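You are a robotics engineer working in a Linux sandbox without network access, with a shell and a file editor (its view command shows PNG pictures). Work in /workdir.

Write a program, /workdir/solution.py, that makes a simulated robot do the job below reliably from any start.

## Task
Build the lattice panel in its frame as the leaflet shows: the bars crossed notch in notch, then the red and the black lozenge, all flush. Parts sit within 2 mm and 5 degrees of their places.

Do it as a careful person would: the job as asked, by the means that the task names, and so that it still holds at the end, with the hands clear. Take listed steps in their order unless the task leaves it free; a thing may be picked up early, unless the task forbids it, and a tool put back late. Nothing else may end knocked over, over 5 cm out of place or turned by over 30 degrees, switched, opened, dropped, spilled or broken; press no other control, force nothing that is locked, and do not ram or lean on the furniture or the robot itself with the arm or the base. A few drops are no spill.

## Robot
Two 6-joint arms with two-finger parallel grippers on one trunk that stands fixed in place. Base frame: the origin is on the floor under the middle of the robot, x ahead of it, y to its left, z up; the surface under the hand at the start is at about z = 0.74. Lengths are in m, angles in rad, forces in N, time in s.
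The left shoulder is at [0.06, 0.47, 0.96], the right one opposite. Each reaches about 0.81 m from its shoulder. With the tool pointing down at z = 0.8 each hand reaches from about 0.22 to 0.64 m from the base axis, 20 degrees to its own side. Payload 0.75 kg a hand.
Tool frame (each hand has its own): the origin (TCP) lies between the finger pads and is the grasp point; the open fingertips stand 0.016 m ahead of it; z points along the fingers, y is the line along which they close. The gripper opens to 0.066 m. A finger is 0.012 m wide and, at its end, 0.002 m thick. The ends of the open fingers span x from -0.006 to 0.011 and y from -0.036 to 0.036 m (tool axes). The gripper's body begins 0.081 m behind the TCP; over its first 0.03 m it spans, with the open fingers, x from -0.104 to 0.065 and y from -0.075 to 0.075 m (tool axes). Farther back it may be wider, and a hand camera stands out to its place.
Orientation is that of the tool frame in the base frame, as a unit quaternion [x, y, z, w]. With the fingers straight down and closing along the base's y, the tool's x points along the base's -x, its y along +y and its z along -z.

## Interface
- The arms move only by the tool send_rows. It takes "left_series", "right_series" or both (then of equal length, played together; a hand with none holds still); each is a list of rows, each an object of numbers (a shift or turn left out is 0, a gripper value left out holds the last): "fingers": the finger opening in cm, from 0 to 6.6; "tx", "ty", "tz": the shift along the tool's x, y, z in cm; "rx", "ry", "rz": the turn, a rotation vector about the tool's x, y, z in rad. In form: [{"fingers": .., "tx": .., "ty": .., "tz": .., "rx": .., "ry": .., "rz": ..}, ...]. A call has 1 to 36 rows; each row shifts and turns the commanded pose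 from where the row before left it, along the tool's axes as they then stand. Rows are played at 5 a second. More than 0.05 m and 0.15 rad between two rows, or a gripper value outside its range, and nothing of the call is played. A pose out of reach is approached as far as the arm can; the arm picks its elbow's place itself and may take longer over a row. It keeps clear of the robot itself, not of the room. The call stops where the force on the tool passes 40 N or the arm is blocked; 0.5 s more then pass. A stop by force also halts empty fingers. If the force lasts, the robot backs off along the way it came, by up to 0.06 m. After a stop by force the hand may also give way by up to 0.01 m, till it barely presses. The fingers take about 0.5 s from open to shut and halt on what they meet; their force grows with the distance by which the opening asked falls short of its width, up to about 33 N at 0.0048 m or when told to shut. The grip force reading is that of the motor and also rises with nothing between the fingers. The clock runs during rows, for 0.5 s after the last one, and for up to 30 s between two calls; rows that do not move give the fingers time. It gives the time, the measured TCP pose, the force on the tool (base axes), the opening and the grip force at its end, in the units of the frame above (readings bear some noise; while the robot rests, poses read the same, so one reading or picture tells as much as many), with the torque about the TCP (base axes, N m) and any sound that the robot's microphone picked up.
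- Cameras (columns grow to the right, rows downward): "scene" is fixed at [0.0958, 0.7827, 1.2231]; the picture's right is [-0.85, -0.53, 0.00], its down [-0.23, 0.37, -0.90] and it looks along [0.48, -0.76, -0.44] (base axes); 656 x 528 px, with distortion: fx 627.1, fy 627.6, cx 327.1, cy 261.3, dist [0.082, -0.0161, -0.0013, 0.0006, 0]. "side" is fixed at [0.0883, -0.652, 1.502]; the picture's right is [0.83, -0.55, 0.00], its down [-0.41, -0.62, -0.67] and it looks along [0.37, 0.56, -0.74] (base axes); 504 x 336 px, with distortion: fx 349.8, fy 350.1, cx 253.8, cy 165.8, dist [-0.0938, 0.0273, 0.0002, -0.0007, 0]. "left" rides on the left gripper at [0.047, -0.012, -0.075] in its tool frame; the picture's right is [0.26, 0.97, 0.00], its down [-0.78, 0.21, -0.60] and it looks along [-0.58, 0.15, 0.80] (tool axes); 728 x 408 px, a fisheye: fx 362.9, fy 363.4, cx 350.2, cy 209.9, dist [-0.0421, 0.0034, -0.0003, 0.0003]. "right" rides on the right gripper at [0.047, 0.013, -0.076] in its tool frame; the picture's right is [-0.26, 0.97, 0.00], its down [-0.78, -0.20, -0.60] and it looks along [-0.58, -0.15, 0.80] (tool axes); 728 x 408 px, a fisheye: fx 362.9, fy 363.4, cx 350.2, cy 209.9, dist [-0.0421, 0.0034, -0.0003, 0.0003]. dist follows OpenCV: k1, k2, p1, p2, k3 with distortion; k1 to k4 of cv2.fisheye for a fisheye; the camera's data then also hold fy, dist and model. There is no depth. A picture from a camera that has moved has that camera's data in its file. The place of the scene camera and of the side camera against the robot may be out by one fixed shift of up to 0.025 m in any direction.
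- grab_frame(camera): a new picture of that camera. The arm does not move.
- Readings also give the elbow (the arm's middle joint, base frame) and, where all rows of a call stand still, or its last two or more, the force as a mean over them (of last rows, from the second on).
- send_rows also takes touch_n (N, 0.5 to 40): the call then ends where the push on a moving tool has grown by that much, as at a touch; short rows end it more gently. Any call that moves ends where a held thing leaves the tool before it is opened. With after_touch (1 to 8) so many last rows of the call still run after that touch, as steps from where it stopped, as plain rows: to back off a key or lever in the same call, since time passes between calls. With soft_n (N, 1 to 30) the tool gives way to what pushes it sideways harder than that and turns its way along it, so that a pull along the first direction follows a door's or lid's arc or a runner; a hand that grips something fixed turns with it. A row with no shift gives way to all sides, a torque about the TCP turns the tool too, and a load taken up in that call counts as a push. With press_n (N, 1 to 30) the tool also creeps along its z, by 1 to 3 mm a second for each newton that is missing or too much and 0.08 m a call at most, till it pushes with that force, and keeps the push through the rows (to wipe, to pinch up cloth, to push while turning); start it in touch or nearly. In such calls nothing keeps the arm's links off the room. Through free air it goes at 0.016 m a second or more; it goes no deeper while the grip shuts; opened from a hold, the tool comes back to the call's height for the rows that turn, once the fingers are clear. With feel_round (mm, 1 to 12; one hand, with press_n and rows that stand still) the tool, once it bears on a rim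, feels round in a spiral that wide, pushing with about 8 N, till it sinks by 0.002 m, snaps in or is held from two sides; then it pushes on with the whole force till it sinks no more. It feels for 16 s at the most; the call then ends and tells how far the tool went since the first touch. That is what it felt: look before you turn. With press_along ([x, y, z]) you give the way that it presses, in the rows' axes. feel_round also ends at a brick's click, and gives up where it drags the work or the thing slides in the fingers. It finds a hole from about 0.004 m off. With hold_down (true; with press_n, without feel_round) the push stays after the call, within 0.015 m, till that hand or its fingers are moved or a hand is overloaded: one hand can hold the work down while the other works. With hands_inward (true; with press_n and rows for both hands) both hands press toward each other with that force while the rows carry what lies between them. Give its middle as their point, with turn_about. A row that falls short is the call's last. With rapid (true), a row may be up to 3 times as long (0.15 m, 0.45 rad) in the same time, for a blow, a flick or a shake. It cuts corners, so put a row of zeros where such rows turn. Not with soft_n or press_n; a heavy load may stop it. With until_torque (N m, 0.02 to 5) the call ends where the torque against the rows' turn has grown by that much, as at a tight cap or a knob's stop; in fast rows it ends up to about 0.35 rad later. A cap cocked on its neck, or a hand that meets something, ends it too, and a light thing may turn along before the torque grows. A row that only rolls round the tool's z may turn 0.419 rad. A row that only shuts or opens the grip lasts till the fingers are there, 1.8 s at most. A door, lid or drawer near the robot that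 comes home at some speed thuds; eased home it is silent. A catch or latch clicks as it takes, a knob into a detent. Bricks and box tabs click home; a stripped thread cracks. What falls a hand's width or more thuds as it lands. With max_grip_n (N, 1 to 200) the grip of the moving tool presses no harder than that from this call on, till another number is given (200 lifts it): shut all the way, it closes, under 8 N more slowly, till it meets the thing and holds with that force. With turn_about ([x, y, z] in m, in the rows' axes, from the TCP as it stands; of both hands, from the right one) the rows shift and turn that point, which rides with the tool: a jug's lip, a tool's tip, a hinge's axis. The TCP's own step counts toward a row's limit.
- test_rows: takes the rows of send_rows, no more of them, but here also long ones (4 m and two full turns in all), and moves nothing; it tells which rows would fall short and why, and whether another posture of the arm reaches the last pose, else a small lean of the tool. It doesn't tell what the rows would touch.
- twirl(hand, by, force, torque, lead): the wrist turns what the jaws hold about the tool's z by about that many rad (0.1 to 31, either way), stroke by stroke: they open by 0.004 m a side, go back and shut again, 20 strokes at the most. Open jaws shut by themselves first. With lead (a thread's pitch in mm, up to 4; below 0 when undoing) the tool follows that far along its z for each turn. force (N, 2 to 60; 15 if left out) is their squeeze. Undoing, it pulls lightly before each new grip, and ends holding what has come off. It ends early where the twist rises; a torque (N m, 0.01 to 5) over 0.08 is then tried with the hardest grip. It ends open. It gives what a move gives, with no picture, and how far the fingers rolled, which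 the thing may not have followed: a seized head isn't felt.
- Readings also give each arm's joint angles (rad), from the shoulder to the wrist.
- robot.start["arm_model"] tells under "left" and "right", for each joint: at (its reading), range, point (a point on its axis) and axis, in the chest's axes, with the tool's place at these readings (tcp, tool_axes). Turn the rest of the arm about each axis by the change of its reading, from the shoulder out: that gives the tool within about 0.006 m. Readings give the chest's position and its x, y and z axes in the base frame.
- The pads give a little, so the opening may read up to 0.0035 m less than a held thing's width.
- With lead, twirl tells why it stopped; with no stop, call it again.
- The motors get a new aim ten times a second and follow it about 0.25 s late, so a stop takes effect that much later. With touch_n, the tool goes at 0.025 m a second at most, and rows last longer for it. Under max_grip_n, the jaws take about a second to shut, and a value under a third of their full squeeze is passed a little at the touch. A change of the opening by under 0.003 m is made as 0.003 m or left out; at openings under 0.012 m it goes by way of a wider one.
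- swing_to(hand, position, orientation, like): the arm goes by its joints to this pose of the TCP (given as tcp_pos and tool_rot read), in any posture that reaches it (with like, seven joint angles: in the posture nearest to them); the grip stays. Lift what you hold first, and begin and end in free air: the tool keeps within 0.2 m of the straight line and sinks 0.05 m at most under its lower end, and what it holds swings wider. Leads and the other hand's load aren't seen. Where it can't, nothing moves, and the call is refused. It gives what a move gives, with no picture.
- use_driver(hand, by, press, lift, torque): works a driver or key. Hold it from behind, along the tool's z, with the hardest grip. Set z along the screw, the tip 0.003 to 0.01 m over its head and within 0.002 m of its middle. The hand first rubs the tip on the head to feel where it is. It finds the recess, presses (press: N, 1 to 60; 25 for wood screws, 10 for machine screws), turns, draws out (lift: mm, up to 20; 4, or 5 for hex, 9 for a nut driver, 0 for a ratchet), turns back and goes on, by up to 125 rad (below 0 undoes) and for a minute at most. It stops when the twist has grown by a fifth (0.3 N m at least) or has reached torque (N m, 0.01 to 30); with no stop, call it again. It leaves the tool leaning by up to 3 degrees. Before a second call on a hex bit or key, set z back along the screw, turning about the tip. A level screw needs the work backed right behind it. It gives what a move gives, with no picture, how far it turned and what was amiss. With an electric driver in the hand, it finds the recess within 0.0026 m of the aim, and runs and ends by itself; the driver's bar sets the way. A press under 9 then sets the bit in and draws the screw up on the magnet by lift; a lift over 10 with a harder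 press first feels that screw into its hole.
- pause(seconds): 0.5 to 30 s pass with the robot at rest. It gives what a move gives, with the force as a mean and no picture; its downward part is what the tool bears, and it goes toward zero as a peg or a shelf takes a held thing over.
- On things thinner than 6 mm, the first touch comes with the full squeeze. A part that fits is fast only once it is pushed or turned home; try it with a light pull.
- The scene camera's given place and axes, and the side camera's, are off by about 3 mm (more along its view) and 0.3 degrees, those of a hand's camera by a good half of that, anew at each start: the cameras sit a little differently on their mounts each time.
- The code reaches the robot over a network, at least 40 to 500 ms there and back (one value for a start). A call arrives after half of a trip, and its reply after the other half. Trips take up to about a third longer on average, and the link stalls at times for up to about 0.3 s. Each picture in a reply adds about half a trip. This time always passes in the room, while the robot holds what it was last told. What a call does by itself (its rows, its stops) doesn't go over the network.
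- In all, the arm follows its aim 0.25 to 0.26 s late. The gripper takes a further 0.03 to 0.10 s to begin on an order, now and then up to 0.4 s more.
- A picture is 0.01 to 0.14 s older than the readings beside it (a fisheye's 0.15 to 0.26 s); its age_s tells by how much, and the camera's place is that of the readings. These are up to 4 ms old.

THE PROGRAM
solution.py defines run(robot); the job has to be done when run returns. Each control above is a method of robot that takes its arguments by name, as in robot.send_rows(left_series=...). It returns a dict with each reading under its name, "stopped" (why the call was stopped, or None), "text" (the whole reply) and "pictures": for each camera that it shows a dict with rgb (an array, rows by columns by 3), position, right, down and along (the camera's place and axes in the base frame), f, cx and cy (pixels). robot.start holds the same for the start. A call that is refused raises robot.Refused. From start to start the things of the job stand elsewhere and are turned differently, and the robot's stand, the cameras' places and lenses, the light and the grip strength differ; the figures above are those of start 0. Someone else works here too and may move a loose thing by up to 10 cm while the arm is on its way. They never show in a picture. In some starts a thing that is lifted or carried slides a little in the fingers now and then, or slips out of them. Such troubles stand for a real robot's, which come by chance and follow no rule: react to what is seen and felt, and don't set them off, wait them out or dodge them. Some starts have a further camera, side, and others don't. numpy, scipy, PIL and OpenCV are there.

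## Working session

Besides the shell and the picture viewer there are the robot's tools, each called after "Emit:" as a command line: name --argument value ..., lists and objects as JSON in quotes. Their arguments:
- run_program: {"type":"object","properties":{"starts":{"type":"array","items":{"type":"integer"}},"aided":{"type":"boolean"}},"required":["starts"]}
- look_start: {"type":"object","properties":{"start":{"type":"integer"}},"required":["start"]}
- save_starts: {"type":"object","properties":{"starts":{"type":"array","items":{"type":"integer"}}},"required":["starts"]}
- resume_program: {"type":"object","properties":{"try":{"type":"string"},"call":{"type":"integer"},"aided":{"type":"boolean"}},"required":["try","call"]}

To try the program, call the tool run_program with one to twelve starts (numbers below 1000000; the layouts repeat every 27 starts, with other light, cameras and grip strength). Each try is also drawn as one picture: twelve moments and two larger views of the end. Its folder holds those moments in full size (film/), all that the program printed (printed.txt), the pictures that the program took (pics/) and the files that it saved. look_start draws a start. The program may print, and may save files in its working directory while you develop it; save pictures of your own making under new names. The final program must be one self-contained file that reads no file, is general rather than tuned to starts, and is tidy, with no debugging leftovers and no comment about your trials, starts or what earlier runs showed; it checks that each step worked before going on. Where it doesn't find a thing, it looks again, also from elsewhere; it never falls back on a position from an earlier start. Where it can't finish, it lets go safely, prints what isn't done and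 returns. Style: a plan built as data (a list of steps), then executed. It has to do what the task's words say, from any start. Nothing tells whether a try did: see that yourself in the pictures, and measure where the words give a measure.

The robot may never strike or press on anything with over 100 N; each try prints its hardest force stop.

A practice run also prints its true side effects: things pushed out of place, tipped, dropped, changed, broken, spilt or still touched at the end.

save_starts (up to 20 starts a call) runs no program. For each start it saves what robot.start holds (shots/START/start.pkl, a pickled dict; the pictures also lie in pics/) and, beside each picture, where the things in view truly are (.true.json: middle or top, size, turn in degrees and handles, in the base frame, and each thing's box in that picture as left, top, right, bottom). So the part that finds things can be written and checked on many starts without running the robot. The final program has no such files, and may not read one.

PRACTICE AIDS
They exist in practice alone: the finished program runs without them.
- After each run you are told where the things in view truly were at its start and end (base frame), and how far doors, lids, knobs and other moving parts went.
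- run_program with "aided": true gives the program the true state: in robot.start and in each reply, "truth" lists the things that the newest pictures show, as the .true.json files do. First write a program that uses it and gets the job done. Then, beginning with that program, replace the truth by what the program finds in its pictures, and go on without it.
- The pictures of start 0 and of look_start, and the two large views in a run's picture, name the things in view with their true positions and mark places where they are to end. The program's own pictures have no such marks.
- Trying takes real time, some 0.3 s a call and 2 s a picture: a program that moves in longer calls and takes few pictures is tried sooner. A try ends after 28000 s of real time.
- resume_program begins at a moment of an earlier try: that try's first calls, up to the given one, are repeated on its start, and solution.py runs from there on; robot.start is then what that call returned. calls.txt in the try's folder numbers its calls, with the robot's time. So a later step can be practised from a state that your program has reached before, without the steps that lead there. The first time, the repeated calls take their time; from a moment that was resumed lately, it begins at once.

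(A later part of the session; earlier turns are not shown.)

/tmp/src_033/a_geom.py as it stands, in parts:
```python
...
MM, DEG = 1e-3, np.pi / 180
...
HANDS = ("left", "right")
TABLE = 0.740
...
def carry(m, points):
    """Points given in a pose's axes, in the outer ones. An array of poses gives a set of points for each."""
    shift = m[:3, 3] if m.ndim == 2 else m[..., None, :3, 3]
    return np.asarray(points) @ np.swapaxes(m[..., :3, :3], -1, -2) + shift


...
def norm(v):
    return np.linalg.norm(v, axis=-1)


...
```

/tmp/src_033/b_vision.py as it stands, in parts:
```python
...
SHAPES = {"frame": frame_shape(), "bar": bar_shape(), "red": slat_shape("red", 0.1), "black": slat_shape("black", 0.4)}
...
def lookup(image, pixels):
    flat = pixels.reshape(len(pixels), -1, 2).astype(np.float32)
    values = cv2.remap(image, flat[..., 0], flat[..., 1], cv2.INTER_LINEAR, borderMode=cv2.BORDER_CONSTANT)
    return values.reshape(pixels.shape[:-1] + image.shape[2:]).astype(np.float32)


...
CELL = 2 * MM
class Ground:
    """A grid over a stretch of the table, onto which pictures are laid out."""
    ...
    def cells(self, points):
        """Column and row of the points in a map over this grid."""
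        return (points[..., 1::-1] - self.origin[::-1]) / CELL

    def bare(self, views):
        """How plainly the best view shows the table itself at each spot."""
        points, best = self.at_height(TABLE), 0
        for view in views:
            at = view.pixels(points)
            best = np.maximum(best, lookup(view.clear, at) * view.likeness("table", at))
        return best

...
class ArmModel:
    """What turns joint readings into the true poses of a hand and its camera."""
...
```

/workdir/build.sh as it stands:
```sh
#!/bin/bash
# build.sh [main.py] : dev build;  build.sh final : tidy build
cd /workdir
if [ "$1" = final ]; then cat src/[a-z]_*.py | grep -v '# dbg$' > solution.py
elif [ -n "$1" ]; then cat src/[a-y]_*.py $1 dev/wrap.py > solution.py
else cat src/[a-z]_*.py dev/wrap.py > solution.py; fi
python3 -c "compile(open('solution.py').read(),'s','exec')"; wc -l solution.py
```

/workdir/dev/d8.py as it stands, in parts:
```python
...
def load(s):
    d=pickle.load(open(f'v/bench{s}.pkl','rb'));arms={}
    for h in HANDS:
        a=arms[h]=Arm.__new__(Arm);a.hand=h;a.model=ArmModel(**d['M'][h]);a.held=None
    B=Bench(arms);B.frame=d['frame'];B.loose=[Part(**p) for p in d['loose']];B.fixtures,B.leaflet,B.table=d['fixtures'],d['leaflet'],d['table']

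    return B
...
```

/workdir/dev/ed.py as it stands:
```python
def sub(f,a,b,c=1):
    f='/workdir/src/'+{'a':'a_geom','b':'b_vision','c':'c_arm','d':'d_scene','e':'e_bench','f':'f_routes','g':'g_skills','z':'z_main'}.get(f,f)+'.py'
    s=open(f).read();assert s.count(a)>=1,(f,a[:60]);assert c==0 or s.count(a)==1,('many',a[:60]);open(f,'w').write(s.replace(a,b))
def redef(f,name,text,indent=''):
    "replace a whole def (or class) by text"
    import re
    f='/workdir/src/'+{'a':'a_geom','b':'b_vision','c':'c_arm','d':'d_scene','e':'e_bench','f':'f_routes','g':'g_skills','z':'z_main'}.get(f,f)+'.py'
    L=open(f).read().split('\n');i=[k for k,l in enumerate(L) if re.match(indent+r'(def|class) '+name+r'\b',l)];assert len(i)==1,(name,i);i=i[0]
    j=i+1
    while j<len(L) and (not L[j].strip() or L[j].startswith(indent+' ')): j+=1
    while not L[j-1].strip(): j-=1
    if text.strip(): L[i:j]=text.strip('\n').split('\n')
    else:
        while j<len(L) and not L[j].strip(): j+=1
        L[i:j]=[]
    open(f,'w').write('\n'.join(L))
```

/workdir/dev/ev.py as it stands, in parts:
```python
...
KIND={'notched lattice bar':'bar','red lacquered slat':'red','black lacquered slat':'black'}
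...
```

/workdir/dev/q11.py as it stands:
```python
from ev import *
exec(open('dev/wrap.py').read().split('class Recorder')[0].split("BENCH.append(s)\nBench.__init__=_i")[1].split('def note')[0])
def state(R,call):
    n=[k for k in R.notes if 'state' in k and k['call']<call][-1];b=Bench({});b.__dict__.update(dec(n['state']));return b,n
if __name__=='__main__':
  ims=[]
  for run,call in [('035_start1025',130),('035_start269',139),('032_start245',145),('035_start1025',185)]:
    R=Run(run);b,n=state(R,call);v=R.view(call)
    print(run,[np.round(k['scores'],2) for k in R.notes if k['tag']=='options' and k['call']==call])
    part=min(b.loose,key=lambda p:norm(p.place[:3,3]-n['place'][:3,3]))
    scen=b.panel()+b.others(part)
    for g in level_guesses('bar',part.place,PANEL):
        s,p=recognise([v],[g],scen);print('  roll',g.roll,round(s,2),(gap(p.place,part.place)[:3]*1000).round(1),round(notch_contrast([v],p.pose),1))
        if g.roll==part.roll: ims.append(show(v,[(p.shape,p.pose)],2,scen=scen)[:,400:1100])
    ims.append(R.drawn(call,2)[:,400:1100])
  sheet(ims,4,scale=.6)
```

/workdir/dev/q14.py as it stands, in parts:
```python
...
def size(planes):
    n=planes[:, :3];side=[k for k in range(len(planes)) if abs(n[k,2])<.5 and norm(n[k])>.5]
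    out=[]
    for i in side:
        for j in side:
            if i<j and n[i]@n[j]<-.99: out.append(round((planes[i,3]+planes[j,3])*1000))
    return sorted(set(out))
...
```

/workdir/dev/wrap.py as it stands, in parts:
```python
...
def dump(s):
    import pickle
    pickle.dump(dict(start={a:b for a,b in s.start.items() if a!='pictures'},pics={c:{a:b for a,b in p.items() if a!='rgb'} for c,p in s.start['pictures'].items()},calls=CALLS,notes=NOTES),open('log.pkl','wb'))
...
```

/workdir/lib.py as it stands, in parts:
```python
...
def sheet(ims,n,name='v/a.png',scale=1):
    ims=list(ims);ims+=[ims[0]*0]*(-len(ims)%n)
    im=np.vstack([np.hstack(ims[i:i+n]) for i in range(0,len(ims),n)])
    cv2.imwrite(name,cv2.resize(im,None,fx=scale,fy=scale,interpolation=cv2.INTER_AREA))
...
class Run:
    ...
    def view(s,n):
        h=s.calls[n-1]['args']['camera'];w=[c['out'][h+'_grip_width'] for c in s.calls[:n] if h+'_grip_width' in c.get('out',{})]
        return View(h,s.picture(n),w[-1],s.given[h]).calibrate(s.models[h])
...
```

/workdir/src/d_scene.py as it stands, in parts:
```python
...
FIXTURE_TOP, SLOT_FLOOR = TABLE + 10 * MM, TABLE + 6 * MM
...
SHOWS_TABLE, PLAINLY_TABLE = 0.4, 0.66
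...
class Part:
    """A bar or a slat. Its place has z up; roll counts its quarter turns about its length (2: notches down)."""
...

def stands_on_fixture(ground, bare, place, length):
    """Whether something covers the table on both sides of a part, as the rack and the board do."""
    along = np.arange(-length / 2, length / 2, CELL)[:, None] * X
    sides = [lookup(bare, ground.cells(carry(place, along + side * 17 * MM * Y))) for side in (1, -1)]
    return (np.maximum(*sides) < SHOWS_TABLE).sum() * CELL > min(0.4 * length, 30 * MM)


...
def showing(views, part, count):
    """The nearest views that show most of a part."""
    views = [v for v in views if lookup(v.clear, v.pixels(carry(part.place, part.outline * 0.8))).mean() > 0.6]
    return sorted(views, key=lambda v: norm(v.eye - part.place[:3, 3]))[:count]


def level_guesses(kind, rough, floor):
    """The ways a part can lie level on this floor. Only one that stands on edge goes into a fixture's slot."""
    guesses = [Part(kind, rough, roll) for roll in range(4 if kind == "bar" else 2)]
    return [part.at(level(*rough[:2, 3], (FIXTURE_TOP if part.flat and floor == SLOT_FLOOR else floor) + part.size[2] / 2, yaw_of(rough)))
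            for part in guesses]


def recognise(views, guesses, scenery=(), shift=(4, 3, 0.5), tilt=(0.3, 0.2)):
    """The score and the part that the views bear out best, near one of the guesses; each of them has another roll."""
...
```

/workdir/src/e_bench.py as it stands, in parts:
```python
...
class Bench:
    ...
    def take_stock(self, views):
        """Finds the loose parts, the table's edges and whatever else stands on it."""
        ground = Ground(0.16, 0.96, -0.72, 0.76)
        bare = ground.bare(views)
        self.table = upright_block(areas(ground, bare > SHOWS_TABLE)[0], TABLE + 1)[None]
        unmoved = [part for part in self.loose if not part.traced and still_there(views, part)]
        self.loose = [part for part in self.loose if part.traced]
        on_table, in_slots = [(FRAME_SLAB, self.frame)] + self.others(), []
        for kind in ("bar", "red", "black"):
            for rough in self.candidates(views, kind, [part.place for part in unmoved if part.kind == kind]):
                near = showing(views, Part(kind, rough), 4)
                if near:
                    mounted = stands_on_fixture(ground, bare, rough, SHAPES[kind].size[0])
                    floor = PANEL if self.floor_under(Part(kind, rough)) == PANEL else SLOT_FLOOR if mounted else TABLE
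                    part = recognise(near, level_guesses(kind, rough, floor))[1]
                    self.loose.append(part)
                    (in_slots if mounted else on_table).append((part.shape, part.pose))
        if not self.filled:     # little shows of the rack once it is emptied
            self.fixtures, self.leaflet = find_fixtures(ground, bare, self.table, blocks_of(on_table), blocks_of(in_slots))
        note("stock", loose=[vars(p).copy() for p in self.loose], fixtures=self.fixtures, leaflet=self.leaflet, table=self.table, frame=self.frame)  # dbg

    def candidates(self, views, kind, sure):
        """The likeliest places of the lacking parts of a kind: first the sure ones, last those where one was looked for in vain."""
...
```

```bash
cd /workdir && cat dev/moves.py | head -40; cat > dev/q16.py <<'E'
from ev import *
import collections
names=collections.Counter()
for d in sorted(glob.glob('runs/0*')):
    if not os.path.exists(d+'/log.pkl'): continue
    try: R=pickle.load(open(d+'/log.pkl','rb'));C=R['calls']
    except Exception: continue
    first={};rep=set()
    for i,c in enumerate(C):
        for t in c.get('out',{}).get('truth',[]) or []:
            if t['name'] in KIND or t['name']=='lattice frame' or 'centre' not in t: continue
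            first.setdefault(t['name'],np.array(t['centre']))
            if norm(first[t['name']]-t['centre'])>.008 and t['name'] not in rep:
                rep.add(t['name']);print(d,t['name'],'call',i+1,((np.array(t['centre'])-first[t['name']])*1000).round(), 'filled', [len(n['state']['filled']) for n in R['notes'] if 'state' in n and n['call']<=i][-1:])
    for k in first: names[k]+=1
print(names)
E
time ./r dev/q16.py
```

```text
# injected "someone moved it": the belief is displaced just before the arm sets out
P_DROP.update(bar=.15,red=.12,black=.06)
_pick=pick;_insert=insert;MOVED=[-1,0,0,0]
def _offset(about,yaw):
    d=_rng.uniform(.02,.1)*turn(Z*_rng.uniform(0,6.3))@X
    return pose(about+d)@spin(Z,_rng.uniform(-yaw,yaw)*DEG)@pose(-about)
def pick(bench,take):
    part=take.part;floor=bench.floor_under(part)
    if MOVED[0]!=len(bench.filled) and not part.traced:
        if floor==TABLE and MOVED[1]<2 and _rng.random()<.5:
            for _ in range(50):
                m=_offset(part.place[:3,3],30);pts=carry(m@part.place,part.outline*(1,1,0));pts[:,2]=TABLE+3*MM
                if bench.room(pts,part).min()>8*MM and np.isfinite(take.arm.effort((m@part.place@take.grip)[None]))[0]:
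                    note('moved',what='part',m=m,place=part.place);part.place=m@part.place;MOVED[0]=len(bench.filled);MOVED[1]+=1;break
        elif floor==SLOT_FLOOR and MOVED[2]<1 and _rng.random()<.12:
            foot=lambda p:p.place[:3,3]*(1,1,0)+(TABLE+MM)*Z
            k=int(np.argmin([distance_to([b],foot(part)) for b in bench.fixtures]));b=bench.fixtures[k].copy()
            for _ in range(50):
                m=_offset(part.place[:3,3],10)
                if np.isfinite(take.arm.effort((m@part.place@take.grip)[None]))[0]:
                    note('moved',what='fixture',m=m,place=part.place)
                    for p in bench.loose:
                        if distance_to([b],foot(p))<0: p.place=m@p.place
                    n=b[:,:3]@m[:3,:3].T;bench.fixtures[k]=np.c_[n,b[:,3]+n@m[:3,3]];MOVED[0]=len(bench.filled);MOVED[2]+=1;break
    return _pick(bench,take)
def insert(bench,arm,slot):
    if MOVED[0]!=len(bench.filled) and MOVED[3]<1 and _rng.random()<.1:
        old=bench.frame
        for _ in range(50):
            m=_offset(old[:3,3],10);bench.frame=m@old
            if np.isfinite(held_seat_costs(bench,arm,slot).min()):
                note('moved',what='frame',m=m,place=old);bench.home=pose(gap(bench.frame,old)[:3])@bench.home;MOVED[0]=len(bench.filled);MOVED[3]+=1;break
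        else: bench.frame=old
    return _insert(bench,arm,slot)
Counter()
real	0m5.648s
user	0m5.567s
sys	0m0.230s
```

```bash
cd /workdir && time timeout 570 ./r dev/q14.py '029*' '030*' '031*' '032*' 2>&1 | cut -c1-260
```

```text
029_start136 old [[218, 222], [219, 237]] SSSSSS__ss___ss___ | new [[218, 222], [219, 251]] SSSSSS__ss___ss___ z [749, 750, 755, 756]
029_start137 old [[214, 224], [76, 254], [210, 218], [64, 97]] SSSSSt__s_s_______ | new [[214, 224], [218, 251], [76, 254], [64, 97]] SSSSSt__s_s_______ z [749, 750, 755, 756]
029_start138 old [[214, 226], [219, 231], [64, 243], [64, 111]] SSSSSS___s____s_ss | new [[214, 226], [219, 252], [64, 243], [64, 111]] SSSSSS___s____s_ss z [749, 750, 755, 756]
029_start139 old [[216, 224], [68, 251], [205, 217], [64, 98]] SSSSSt___s_s___s__ | new [[216, 224], [217, 252], [68, 251], [64, 98]] SSSSSt___s_s___s__ z [749, 750, 755, 756]
029_start143 old [[214, 222], [66, 246], [221], [64, 109]] SSSStt__ss_s___s__ | new [[214, 222], [221, 251], [66, 246], [64, 109]] SSSStt__ss_s___s__ z [749, 750, 755, 756]
029_start152 old [[214, 222], [218, 219], [65, 191], [65, 110]] SSSSSt___s___s_s__ | new [[214, 222], [218, 251], [65, 191], [65, 110]] SSSSSt___s___s_s__ z [749, 750, 755, 756]
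029_start157 old [[218, 226], [220, 233], [65, 241], [66, 102]] SSSSSS__________ss | new [[218, 226], [220, 252], [65, 241], [66, 102]] SSSSSS__________ss z [744, 749, 750, 756]
029_start158 old [[216, 224], [77, 255], [139, 262], [50, 213], [61, 96]] StSttt__ss______ss | new [[216, 224], [217, 251], [77, 255], [61, 96]] SSSSSt__ss______ss z [749, 750, 755, 756]
029_start159 old [[214, 220], [217, 219], [60, 194], [58, 66]] SSSSSS________ss__ | new [[214, 220], [219, 252], [60, 194], [58, 66]] SSSSSS________ss__ z [749, 750, 755, 756]
029_start160 old [[214, 228], [186, 236], [64, 243], [61, 112]] SSStSS_s_s______ss | new [[214, 228], [186, 251], [64, 243], [61, 112]] SSStSS_s_s______ss z [749, 750, 755, 756]
029_start161 old [[216, 222], [206, 214]] SSSSSt_______s__ss | new [[216, 222], [214, 252]] SSSSSt_______s__ss z [749, 750, 755, 756]
029_start178 old [[218, 224], [218, 240], [79, 148], [64, 98]] SSSSSS__ss________ | new [[218, 224], [218, 251], [79, 148], [64, 98]] SSSSSS__ss________ z [743, 749, 750, 755, 756]
030_start167 old [[216, 224], [222, 232], [64, 208], [67, 112]] SSSSSS__________s_ | new [[216, 224], [222, 252], [64, 208], [67, 112]] SSSSSS__________s_ z [749, 750, 755, 756]
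030_start169 old [[216, 222], [68, 250], [111, 217], [84, 222], [48, 50], [22, 34], [28, 46]] ttttSt__sss____s__ | new [[216, 222], [216, 252], [68, 250], [48, 50], [22, 34], [28, 46]] SSSSSS__sss____s__ z [749, 750, 755, 756, 757]
030_start171 old [[214, 224], [222, 241], [62, 232], [64, 114], [38, 88]] SSSSSS___s_____sss | new [[214, 224], [222, 251], [62, 232], [64, 114]] SSSSSS___s_____sss z [749, 750, 755, 756]
030_start172 old [[217, 230], [221, 232], [65, 247], [66, 105]] SSSSSS___sss____s_ | new [[217, 230], [221, 252], [65, 247], [66, 105]] SSSSSS___sss____s_ z [749, 750, 755, 756]
030_start174 old [[217, 225], [221, 225], [68, 245], [67, 100]] SSSSSt___s_______s | new [[217, 225], [221, 249], [68, 245], [67, 100]] SSSSSt___s_______s z [749, 750, 756]
030_start175 old [[214, 224], [69, 250], [211, 216], [63, 106]] SSSSSS__ss______ss | new [[214, 224], [216, 251], [69, 250], [63, 106]] SSSSSS__ss______ss z [749, 750, 755, 756]
030_start177 old [[214, 222], [217, 233], [66, 149], [61, 108]] SSSSSS___s_______s | new [[214, 222], [217, 252], [66, 149], [61, 108]] SSSSSS___s_______s z [749, 750, 755, 756]
030_start181 old [[218, 224], [216, 226], [56, 250], [64, 71]] SSSSSt___s______s_ | new [[218, 224], [216, 251], [56, 250], [64, 71]] SSSSSt___s______s_ z [743, 749, 750, 755, 756]
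030_start184 old [[218, 224], [221, 235], [64, 241], [64, 102]] SSSSSS__________ss | new [[218, 224], [221, 252], [64, 241], [64, 102]] SSSSSS__________ss z [744, 749, 750, 756]
030_start186 old [[216, 222], [220, 227], [60, 192], [58, 66]] SSSSSS_________s_s | new [[216, 222], [220, 251], [60, 192], [58, 66]] SSSSSS_________s_s z [749, 750, 755, 756]
030_start188 old [[216, 224], [206, 213]] SSSSSt________s_ss | new [[216, 224], [213, 251]] SSSSSt________s_ss z [749, 750, 755, 756]
030_start189 old [[216, 224], [212, 218], [58, 250], [54, 72]] SSSSSt__ss___s_s_s | new [[216, 224], [218, 251], [58, 250], [54, 72]] SSSSSt__ss___s_s_s z [749, 750, 755, 756]
031_start202 old [[212, 224], [70, 251], [214, 217], [63, 106]] SSSSSS__ss______ss | new [[212, 224], [217, 252], [70, 251], [63, 106]] SSSSSS__ss______ss z [749, 750, 755, 756]
031_start203 old [[216, 226], [217, 230], [72, 253], [65, 101]] SSSSSS_s_____s__s_ | new [[216, 226], [217, 253], [72, 253], [65, 101]] SSSSSS_s_____s__s_ z [744, 749, 750, 755, 756]
031_start204 old [[214, 222], [219, 233], [64, 149], [66, 116]] SSSSSS___s______s_ | new [[214, 222], [219, 251], [64, 149], [66, 116]] SSSSSS___s______s_ z [749, 750, 755, 756]
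031_start206 old [[216, 222], [211, 218], [66, 194], [65, 110]] SSSSSt___s____s_s_ | new [[216, 222], [218, 252], [66, 194], [65, 110]] SSSSSt___s____s_s_ z [749, 750, 755, 756]
031_start209 old [[216, 222], [221, 238], [68, 244], [64, 114]] SSSSSS___s_____ss_ | new [[216, 222], [221, 251], [68, 244], [64, 114]] SSSSSS___s_____ss_ z [744, 749, 750, 755, 756]
031_start211 old [[216, 224], [221, 235], [64, 242], [64, 106]] SSSSSS__________ss | new [[216, 224], [221, 252], [64, 242], [64, 106]] SSSSSS__________ss z [744, 749, 750, 756]
031_start213 old [[216, 226], [218, 225], [58, 190], [58, 66]] SSSSSS_________ss_ | new [[216, 226], [218, 252], [58, 190], [58, 66]] SSSSSS_________ss_ z [749, 750, 755, 756]
031_start215 old [[218, 224], [166, 213], [41, 213]] SSSSSt________s_ss | new [[218, 224], [213, 250]] SSSSSt________s_ss z [749, 750, 755, 756]
031_start216 old [[218, 226], [212, 219], [58, 250], [54, 72]] SSSSSt__ss___s__ss | new [[218, 226], [219, 252], [58, 250], [54, 72]] SSSSSt__ss___s__ss z [749, 750, 755, 756]
031_start219 old [[216, 228], [220, 225], [66, 241], [65, 112]] SSSSSS___s__s__ss_ | new [[216, 228], [220, 251], [66, 241], [65, 112]] SSSSSS___s__s__ss_ z [749, 750, 755, 756]
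031_start223 old [[216, 222], [67, 250], [207, 217], [77, 110]] SSSSSS_s_s_s___s__ | new [[216, 222], [217, 252], [67, 250], [77, 110]] SSSSSS_s_s_s___s__ z [749, 750, 755, 756]
031_start226 old [[217, 229], [221, 227], [64, 244], [63, 104]] SSSSSS___s_s__s_s_ | new [[217, 229], [221, 252], [64, 244], [63, 104]] SSSSSS___s_s__s_s_ z [749, 755, 756]
032_start243 old [[216, 224], [209, 218], [58, 252], [54, 62]] SSSSSt__ss___s__ss | new [[216, 224], [218, 252], [58, 252], [54, 62]] SSSSSt__ss___s__ss z [749, 750, 755, 756]
032_start244 old [[216, 224], [185, 237]] SSStSS__ss____s_s_ | new [[216, 224], [185, 251]] SSStSS__ss____s_s_ z [749, 750, 751, 755, 756]
032_start245 old [[216, 224], [76, 253], [210, 216], [64, 97]] SSSSSt__s_s_______ | new [[216, 224], [216, 251], [76, 253], [64, 97]] SSSSSt__s_s_______ z [749, 750, 755, 756]
032_start246 old [[214, 228], [220, 230], [65, 243], [64, 111]] SSSSSS___s_s_s___s | new [[214, 228], [220, 251], [65, 243], [64, 111]] SSSSSS___s_s_s___s z [749, 750, 755, 756]
032_start247 old [[216, 224], [67, 249], [203, 217], [65, 102]] SSSSSt___s____s__s | new [[216, 224], [217, 251], [67, 249], [65, 102]] SSSSSt___s____s__s z [749, 750, 756]
032_start248 old [[216, 226], [222, 228], [64, 206], [63, 110]] SSSSSS__________s_ | new [[216, 226], [222, 252], [64, 206], [63, 110]] SSSSSS__________s_ z [749, 750, 755, 756]
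032_start249 old [[218, 224], [216, 228], [68, 250], [67, 104]] SSSSSS________ss__ | new [[218, 224], [216, 251], [68, 250], [67, 104]] SSSSSS________ss__ z [749, 750, 755, 756]
032_start250 old [[216, 226], [70, 252], [207, 218], [73, 103]] SSSSSS__ss___ss___ | new [[216, 226], [218, 252], [70, 252], [73, 103]] SSSSSS__ss___ss___ z [749, 750, 755, 756]
032_start251 old [[214, 224], [69, 248], [219, 227], [67, 110]] SSSStt__ss_s___s__ | new [[214, 224], [219, 252], [69, 248], [67, 110]] SSSStt__ss_s___s__ z [749, 750, 755, 756]
032_start252 old [[216, 226], [220, 242], [64, 234], [62, 111]] SSSSSS___s__ss___s | new [[216, 226], [220, 251], [64, 234], [62, 111]] SSSSSS___s__ss___s z [749, 750, 755, 756]
032_start253 old [[216, 229], [221, 228], [63, 245], [62, 104]] SSSSSS___s_ss___s_ | new [[216, 229], [221, 253], [63, 245], [62, 104]] SSSSSS___s_ss___s_ z [749, 750, 755, 756]
032_start254 old [[216, 222], [217, 218], [56, 204], [40, 74]] SSSSSS___ss____s__ | new [[216, 222], [218, 251], [56, 204], [40, 74]] SSSSSS___ss____s__ z [749, 750, 755, 756]
real	7m39.377s
user	14m59.177s
sys	0m7.317s
```

```bash
cd /workdir && sed -n 60,175p src/g_skills.py; cat > dev/q17.py <<'E'
from q11 import *
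ims=[]
for run in ['029_start160','032_start244']:
    R=Run(run);st=[n for n in R.notes if n['tag']=='stock'][0];c=[n for n in R.notes if n['tag']=='cal'][0]
    R.models={h:ArmModel(**c['models'][h]) for h in HANDS}
    V=[R.view(n) for n in R.shots if n<=st['call']]
    ground = Ground(0.16, 0.96, -0.72, 0.76);bare=ground.bare(V)
    for p in st['loose']:
        if p['kind']!='bar': continue
        along = np.arange(-.125,.125, CELL)[:, None] * X
        sides = [lookup(bare, ground.cells(carry(p['place'], along + side * 17 * MM * Y))) for side in (1, -1)]
        print(run,(p['place'][:3,3]*1000).round(),[(s<SHOWS_TABLE).sum()*CELL for s in sides],(np.maximum(*sides)<SHOWS_TABLE).sum()*CELL)
    im=cv2.applyColorMap((np.clip(bare,0,1)*255).astype(np.uint8),cv2.COLORMAP_VIRIDIS);ims.append(im)
    print(run,[ (n['call'],n['tag'],n.get('text')) for n in R.notes if n['tag'] in('trouble','set_down')])
print(SHOWS_TABLE,PLAINLY_TABLE,CELL,im.shape)
sheet(ims,2,scale=1.3)
E
./r dev/q17.py
```

```text
    if found.support > 0.55:
        held.pose = inverse(view.tool) @ found.pose
    return found.support > 0.55


def viewing_pose(part, grip):
    """Where the camera sees all of a part that is to be taken with this grip; steeper where the trunk is in the way."""
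    tools = []
    for angle in np.arange(0, 31, 5) * DEG:
        steeper = grip @ pose(TIP) @ spin(Y, angle) @ pose(-TIP)
        behind = part.size[0] / 2 - carry(steeper, TIP) @ steeper[:3, 0]
        tool = part.place @ steeper @ pose((behind - 15 * MM, 0, -0.045 - 0.17 * part.size[0]))
        tools.append(raised(tool, max(0.0, CARRYING_HEIGHT - carry(tool, TIP)[2])))
    return max(tools, key=lambda tool: min(0.0, clear_of_trunk(carry(tool, BODY)).min()))


def sight_loose(bench, view, part):
    """Finds a loose part anew close by. Tells whether it lies as it was thought to."""
    scenery, floor = bench.panel() + bench.others(part), bench.floor_under(part)
    support, found = recognise([view], [part], scenery, (2, 2, 0.5))
    if not part.traced:
        yaws = yaw_of(part.place) + np.arange(-12, 13, 3) * DEG
        ground = Ground.around(part.place, part.size[0] / 2 + 0.04)
        rough = ground.matches([view], part.shape, part.place[2, 3] + part.size[2] / 2 - 2 * MM, yaws, 1, 12 * MM)[0][1]
        options = [recognise([view], level_guesses(part.kind, start, floor), scenery) for start in (part.place, rough)]
        score, other = max(options, key=lambda option: option[0])
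        doubtful = floor == PANEL or (other.roll != part.roll and score < PLAIN)     # a rail or a shadow may pass for a part
        if score > support + 0.15 or not doubtful:
            support, found = score, other
    step = gap(found.place, part.place)
    note("loose", shape=part.kind, pose=found.pose, support=support, score=0, step=step, roll=(part.roll, found.roll))  # dbg
    as_thought = found.roll == part.roll and norm(step[:3]) < 7 * MM and norm(step[3:]) < 7 * DEG
    expected = part.traced or (as_thought and floor == TABLE)
    if support < (BARELY if expected else FAINT if found.roll == part.roll else PLAIN):
        bench.loose.remove(part)
        bench.astray.append(part)
        raise Trouble(f"a {NAMES[part.kind]} is not where it was")
    part.place, part.roll = found.place, found.roll
    return as_thought


def views_round(bench, part, count):
    """Pictures of a part's place from sides that differ."""
    views, rays = [], [turn(Z * 2.4 * bench.surveys) @ unit(X - Z)]
    for _ in range(count):
        _, arm, tool, ray = min(side_views(bench, part, 0.18), key=lambda option: option[0] + 9 * ramp(rays @ option[3], 0.75, 1).sum())
        bench.travel(arm, tool, OPEN)
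        views.append(arm.look())
        rays.append(ray)
    return views


def find_stray(bench, views, lost):
    """The score and the part that lies near a lost one's place: on whatever is there, or in a slot."""
    scenery = bench.panel() + bench.others()
    for view in views:
        overlook(view, scenery)

    def penalty(part):
        points = carry(part.place, np.linspace(part.outline[:4], part.outline[-4:], 60))
        overlap = -min(distance_to(blocks_of(scenery), points).min(), points[..., 2].min() - TABLE)
        return 0.2 * ramp(overlap, 2 * MM, 4 * MM)

    tilt, options = (10, 2 if lost.kind == "bar" else 7), []
    for guess in bench.stray_guesses(views, lost, 0.09):
        score, part = recognise(views, [guess], scenery, (4, 2, 2), tilt)
        options.append((score - penalty(part), part))
    options += [recognise(views, [slot.moved(raised(bench.frame, lift * MM))], scenery, (1, 1, 2), (2, tilt[1]))
                for slot in SLOTS for lift in (1, 8)
                if slot.kind == lost.kind and slot not in bench.filled and norm(gap(bench.frame @ slot.place, lost.place)[:2]) < 0.04]
    score, part = max(options, key=lambda option: option[0])
    note("strays", options=[(score, p.place, p.roll) for score, p in options])  # dbg
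    doubt = (3, 1, 1), (4, tilt[1] / 3)
    if part.place[2, 3] - part.size[2] / 2 < TABLE + 2 * MM:     # on the table, it can only lie level
        part.place, doubt = level(*part.place[:2, 3], TABLE + part.size[2] / 2, yaw_of(part.place)), ((3, 2, 0.3), (0.3, 0.2))
    rolls = {Part(part.kind, part.place, part.roll + half).roll for half in (0, 2)}
    final, part = recognise(views, [Part(part.kind, part.place, roll) for roll in rolls], scenery, *doubt)
    return max(score, final - penalty(part)), part


def trace(bench, part):
    """Looks for a part that went astray, and notes it as loose if it shows. Tells whether it did."""
    note("trace", kind=part.kind, place=part.place)  # dbg
    score, found = find_stray(bench, views_round(bench, part.at(level(*part.place[:2, 3], PANEL, yaw_of(part.place))), 4), part)
    note("traced", shape=part.kind, pose=found.pose, support=score, roll=found.roll)  # dbg
    if score > SHOWN:
        part.place, part.roll, part.traced = found.place, found.roll, True
        bench.loose.append(part)
    return score > SHOWN


def sight_slot(bench, slot):
    """Looks at a slot from the side. Gives how well a part shows there, and how proud its two ends stand."""
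    _, arm, tool, _ = side_views(bench, slot.moved(bench.frame), 0.11)[0]
    bench.travel(arm, tool, OPEN)
    view = arm.look()
    frame = sight_frame(bench, view)
    seat = frame @ slot.place
    scenery = [(SHAPES["frame"], frame)] + [(other.shape, frame @ other.pose) for other in bench.filled if other is not slot]
    options = []
    for lift, doubt in ((0, 0.5), (3, 2), (9, 3)):
        start = raised(seat, lift * MM)
        place, score = search([view], slot.shape, slot.at(start).pose,
                              spread(start, (0.4, 0.3, doubt), (1, doubt * MM / slot.size[0] * 2 / DEG, 0.3)), scenery)
        options.append((score - 0.04 * bool(lift), place))
    score, place = max(options, key=lambda option: option[0])
    ends = carry(inverse(seat) @ place, np.outer((-0.5, 0.5), X * slot.size[0]))[:, 2]
    note("slot", shape=slot.kind, pose=place, support=[o[0] for o in options], seen=0, ends=ends, slot=SLOTS.index(slot), seat=seat, frame=frame)  # dbg
    return score, ends


# ---------------------------------------------------------------- handling parts

NAMES = {"bar": "bar", "red": "red slat", "black": "black slat"}


029_start160 [537. 492. 756.] [np.float64(0.05), np.float64(0.202)] 0.048
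029_start160 [505. 431. 756.] [np.float64(0.052000000000000005), np.float64(0.05)] 0.048
029_start160 [522. 461. 756.] [np.float64(0.05), np.float64(0.05)] 0.048
029_start160 [461. 343. 750.] [np.float64(0.192), np.float64(0.048)] 0.04
029_start160 [474. 370. 756.] [np.float64(0.048), np.float64(0.046)] 0.046
029_start160 [489. 400. 756.] [np.float64(0.048), np.float64(0.05)] 0.046
029_start160 [(50, 'set_down', None), (66, 'set_down', None), (76, 'trouble', 'the frame is not where it was'), (261, 'set_down', None), (378, 'set_down', None), (493, 'set_down', None), (531, 'set_down', None)]
032_start244 [543. 415. 756.] [np.float64(0.05), np.float64(0.05)] 0.05
032_start244 [545. 449. 756.] [np.float64(0.05), np.float64(0.05)] 0.05
032_start244 [548. 483. 756.] [np.float64(0.048), np.float64(0.198)] 0.048
032_start244 [539. 317. 751.] [np.float64(0.124), np.float64(0.052000000000000005)] 0.03
032_start244 [539. 347. 756.] [np.float64(0.052000000000000005), np.float64(0.05)] 0.05
032_start244 [541. 381. 756.] [np.float64(0.05), np.float64(0.05)] 0.05
032_start244 [(51, 'set_down', None), (67, 'set_down', None), (225, 'set_down', None), (301, 'set_down', None), (336, 'set_down', None), (408, 'set_down', None), (463, 'set_down', None)]
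0.4 0.66 0.002 (400, 740, 3)
```

```bash
cd /workdir && grep -n "def bare" -A22 src/*.py; cat > dev/q18.py <<'E'
from q11 import *
from multiprocessing import Pool
def job(d):
    R=Run(os.path.basename(d))
    st=[n for n in R.notes if n['tag']=='stock'][0];c=[n for n in R.notes if n['tag']=='cal'][0]
    R.models={h:ArmModel(**c['models'][h]) for h in HANDS}
    V=[R.view(n) for n in R.shots if n<=st['call']]
    T=[t for c in R.calls[:st['call']] for t in c.get('out',{}).get('truth',[]) if t['name'] in KIND][::-1]
    b=Bench({});b.frame=st['frame'];b.table=st['table']
    ground = Ground(0.16, 0.96, -0.72, 0.76);bare=ground.bare(V);out=[]
    for kind in ('bar','red','black'):
        for rough in b.candidates(V,kind,[]):
            t=min([t for t in T if KIND[t['name']]==kind],key=lambda t:round(norm(rough[:2,3]-t['centre'][:2]),3))
            near=showing(V,Part(kind,rough),4)
            fits=[recognise(near,level_guesses(kind,rough,f)) for f in (TABLE,SLOT_FLOOR)] if near and kind=='bar' else []
            out.append(dict(kind=kind,rough=rough,true=t,fits=[(s,p.place) for s,p in fits]))
    return d[5:],bare.astype(np.float32),out
if __name__=='__main__':
    D=[d for p in sys.argv[1:] for d in sorted(glob.glob('runs/'+p)) if os.path.exists(d+'/log.pkl')]
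    with Pool(2) as p: pickle.dump(p.map(job,D,1),open('/tmp/mount.pkl','wb'))
E
time timeout 578 ./r dev/q18.py '029*' '030*' '031*' '032*' '035*'
```

```text
src/b_vision.py:381:    def bare(self, views):
src/b_vision.py-382-        """How plainly the best view shows the table itself at each spot."""
src/b_vision.py-383-        points, best = self.at_height(TABLE), 0
src/b_vision.py-384-        for view in views:
src/b_vision.py-385-            at = view.pixels(points)
src/b_vision.py-386-            best = np.maximum(best, lookup(view.clear, at) * view.likeness("table", at))
src/b_vision.py-387-        return best
src/b_vision.py-388-
src/b_vision.py-389-    def average(self, views, cue, height):
src/b_vision.py-390-        """The cue's mean over the views at this height, and how well each spot is seen."""
src/b_vision.py-391-        points = self.at_height(height)
src/b_vision.py-392-        total = weights = 0
src/b_vision.py-393-        for view in views:
src/b_vision.py-394-            at, sight = view.pixels(points), view.eye - points
src/b_vision.py-395-            weight = lookup(view.clear, at) * ramp(sight[..., 2] / norm(sight), 0.4, 0.85) * ramp(norm(sight), 0.75, 0.4)
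src/b_vision.py-396-            total, weights = total + weight * view.likeness(cue, at), weights + weight
src/b_vision.py-397-        return total / (weights + 1e-6), np.minimum(weights * 4, 1)
src/b_vision.py-398-
src/b_vision.py-399-    def matches(self, views, shape, height, yaws, count, within=np.inf):
src/b_vision.py-400-        """The best level poses of a shape that lie apart from each other, each with a score up to 1."""
src/b_vision.py-401-        mean, known = self.average(views, shape.cue, height)
src/b_vision.py-402-        evidence = ((mean - 0.5) * known).astype(np.float32)
src/b_vision.py-403-        score, yaw_at, out = np.full(evidence.shape, -1.0), np.zeros(evidence.shape), []multiprocessing.pool.RemoteTraceback: 
"""
Traceback (most recent call last):
  File "/workdir/dev/q18.py", line 13, in job
    t=min([t for t in T if KIND[t['name']]==kind],key=lambda t:round(norm(rough[:2,3]-t['centre'][:2]),3))
ValueError: min() iterable argument is empty
"""

The above exception was the direct cause of the following exception:

Traceback (most recent call last):
  File "/workdir/dev/q18.py", line 20, in <module>
    with Pool(2) as p: pickle.dump(p.map(job,D,1),open('/tmp/mount.pkl','wb'))
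                                   ~~~~~^^^^^^^^^
ValueError: min() iterable argument is empty

real	9m21.597s
user	17m44.748s
sys	0m40.020s
```

```bash
cd /workdir && sed -i "s/key=lambda t:round(norm(rough\[:2,3\]-t\['centre'\]\[:2\]),3))/key=lambda t:round(norm(rough[:2,3]-t['centre'][:2]),3),default=None)/" dev/q18.py && (nohup ./r dev/q18.py '029*' '030*' '031*' '032*' '035*' > /tmp/q18.log 2>&1 &) ; sleep 575; cat /tmp/q18.log; ls -la /tmp/mount.pkl
```

```text
ls: cannot access '/tmp/mount.pkl': No such file or directory
```

```bash
cd /workdir && while pgrep -f q18.py >/dev/null && [ ! -s /tmp/mount.pkl ]; do sleep 5; done; sleep 5; cat /tmp/q18.log; cat > dev/q19.py <<'E'
from q11 import *
D=pickle.load(open('/tmp/mount.pkl','rb'));ground = Ground(0.16, 0.96, -0.72, 0.76)
def cover(bare,place,length,off):
    along = np.arange(-length / 2, length / 2, CELL)[:, None] * X
    sides = [lookup(bare, ground.cells(carry(place, along + side * off * MM * Y))) for side in (1, -1)]
    return round((np.maximum(*sides) < SHOWS_TABLE).sum() * CELL*1000)
print({k:SHAPES[k].size for k in SHAPES})
for kind in ('bar','red','black'):
  for off in (10,12,14,17):
    A={0:[],1:[]}
    for name,bare,out in D:
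        for o in out:
            if o['kind']!=kind or o['true'] is None or norm(o['true']['centre'][:2]-o['rough'][:2,3])>.02: continue
            z=o['true']['centre'][2];m=int(z>.753 if kind=='bar' else .7535<z and True)
            A[m].append(cover(bare,o['rough'],SHAPES[kind].size[0],off))
    print(kind,off,'table',len(A[0]),sorted(A[0])[-8:],'mounted',len(A[1]),sorted(A[1])[:8])
A={0:[],1:[]}
for name,bare,out in D:
    for o in out:
        if o['fits'] and o['true'] is not None: A[int(o['true']['centre'][2]>.753)].append(round(o['fits'][1][0]-o['fits'][0][0],2))
print('score diff table',np.sort(A[0])[-12:],'mounted',np.sort(A[1])[:12],np.median(A[0]),np.median(A[1]))
E
./r dev/q19.py
```

```text
{'frame': array([0.26, 0.26, 0.02]), 'bar': array([0.24, 0.01, 0.02]), 'red': array([0.07, 0.01, 0.02]), 'black': array([0.07, 0.01, 0.02])}
bar 10 table 24 [0, 0, 0, 0, 0, 0, 0, 0] mounted 288 [40, 42, 42, 42, 42, 42, 42, 42]
bar 12 table 24 [0, 0, 0, 0, 0, 0, 0, 0] mounted 288 [40, 40, 40, 42, 42, 42, 42, 42]
bar 14 table 24 [0, 0, 0, 0, 0, 0, 0, 0] mounted 288 [32, 40, 40, 40, 40, 40, 40, 42]
bar 17 table 24 [0, 0, 0, 0, 0, 0, 0, 0] mounted 288 [10, 22, 32, 38, 38, 40, 40, 40]
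red 10 table 155 [0, 0, 0, 0, 18, 44, 48, 50] mounted 53 [70, 70, 70, 70, 70, 70, 70, 70]
red 12 table 155 [0, 0, 0, 0, 0, 14, 18, 46] mounted 53 [70, 70, 70, 70, 70, 70, 70, 70]
red 14 table 155 [0, 0, 0, 0, 0, 0, 0, 8] mounted 53 [70, 70, 70, 70, 70, 70, 70, 70]
red 17 table 155 [0, 0, 0, 0, 0, 0, 0, 0] mounted 53 [70, 70, 70, 70, 70, 70, 70, 70]
black 10 table 205 [0, 10, 28, 28, 28, 32, 36, 58] mounted 55 [70, 70, 70, 70, 70, 70, 70, 70]
black 12 table 205 [0, 0, 0, 8, 10, 14, 24, 34] mounted 55 [70, 70, 70, 70, 70, 70, 70, 70]
black 14 table 205 [0, 0, 0, 0, 0, 0, 20, 24] mounted 55 [70, 70, 70, 70, 70, 70, 70, 70]
black 17 table 205 [0, 0, 0, 0, 0, 0, 0, 0] mounted 55 [70, 70, 70, 70, 70, 70, 70, 70]
score diff table [-0.1  -0.09 -0.09 -0.09 -0.08 -0.08 -0.07 -0.07 -0.06 -0.06 -0.05 -0.03] mounted [-0.04 -0.04 -0.03 -0.03 -0.03 -0.03 -0.03 -0.03 -0.02 -0.02 -0.02 -0.02] -0.10500000000000001 0.04
```

```bash
cd /workdir && cat > dev/e.py <<'E'
from ed import *
sub('d_scene','''def stands_on_fixture(ground, bare, place, length):
    """Whether something covers the table on both sides of a part, as the rack and the board do."""
    along = np.arange(-length / 2, length / 2, CELL)[:, None] * X
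    sides = [lookup(bare, ground.cells(carry(place, along + side * 17 * MM * Y))) for side in (1, -1)]
    return (np.maximum(*sides) < SHOWS_TABLE).sum() * CELL > min(0.4 * length, 30 * MM)
''','''def stands_on_fixture(ground, bare, place, kind):
    """Whether something covers the table on both sides of a part, as the rack and the board do."""
    length, aside = SHAPES[kind].size[0], (12 if kind == "bar" else 17) * MM
    along = np.arange(-length / 2, length / 2, CELL)[:, None] * X
    sides = [lookup(bare, ground.cells(carry(place, along + side * aside * Y))) for side in (1, -1)]
    return (np.maximum(*sides) < SHOWS_TABLE).sum() * CELL > 28 * MM
''')
sub('e_bench','stands_on_fixture(ground, bare, rough, SHAPES[kind].size[0])','stands_on_fixture(ground, bare, rough, kind)')
E
cd dev && python3 e.py; cd .. && grep -n stands_on_fixture src/*.py && ./r dev/q14.py 029_start160 032_start244 030_start169 029_start143 && ./build.sh
```

```text
src/d_scene.py:123:def stands_on_fixture(ground, bare, place, kind):
src/e_bench.py:127:                    mounted = stands_on_fixture(ground, bare, rough, kind)
029_start160 old [[214, 228], [186, 236], [64, 243], [61, 112]] SSStSS_s_s______ss | new [[214, 228], [221, 251], [64, 243], [61, 112]] SSSSSS_s_s______ss z [749, 750, 755, 756]
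032_start244 old [[216, 224], [185, 237]] SSStSS__ss____s_s_ | new [[216, 224], [213, 251]] SSSSSS__ss____s_s_ z [749, 750, 755, 756]
030_start169 old [[216, 222], [68, 250], [111, 217], [84, 222], [48, 50], [22, 34], [28, 46]] ttttSt__sss____s__ | new [[216, 222], [216, 252], [68, 250], [48, 50], [22, 34], [28, 46]] SSSSSS__sss____s__ z [749, 750, 755, 756, 757]
029_start143 old [[214, 222], [66, 246], [221], [64, 109]] SSSStt__ss_s___s__ | new [[214, 222], [221, 251], [66, 246], [64, 109]] SSSStt__ss_s___s__ z [749, 750, 755, 756]
2194 solution.py
```

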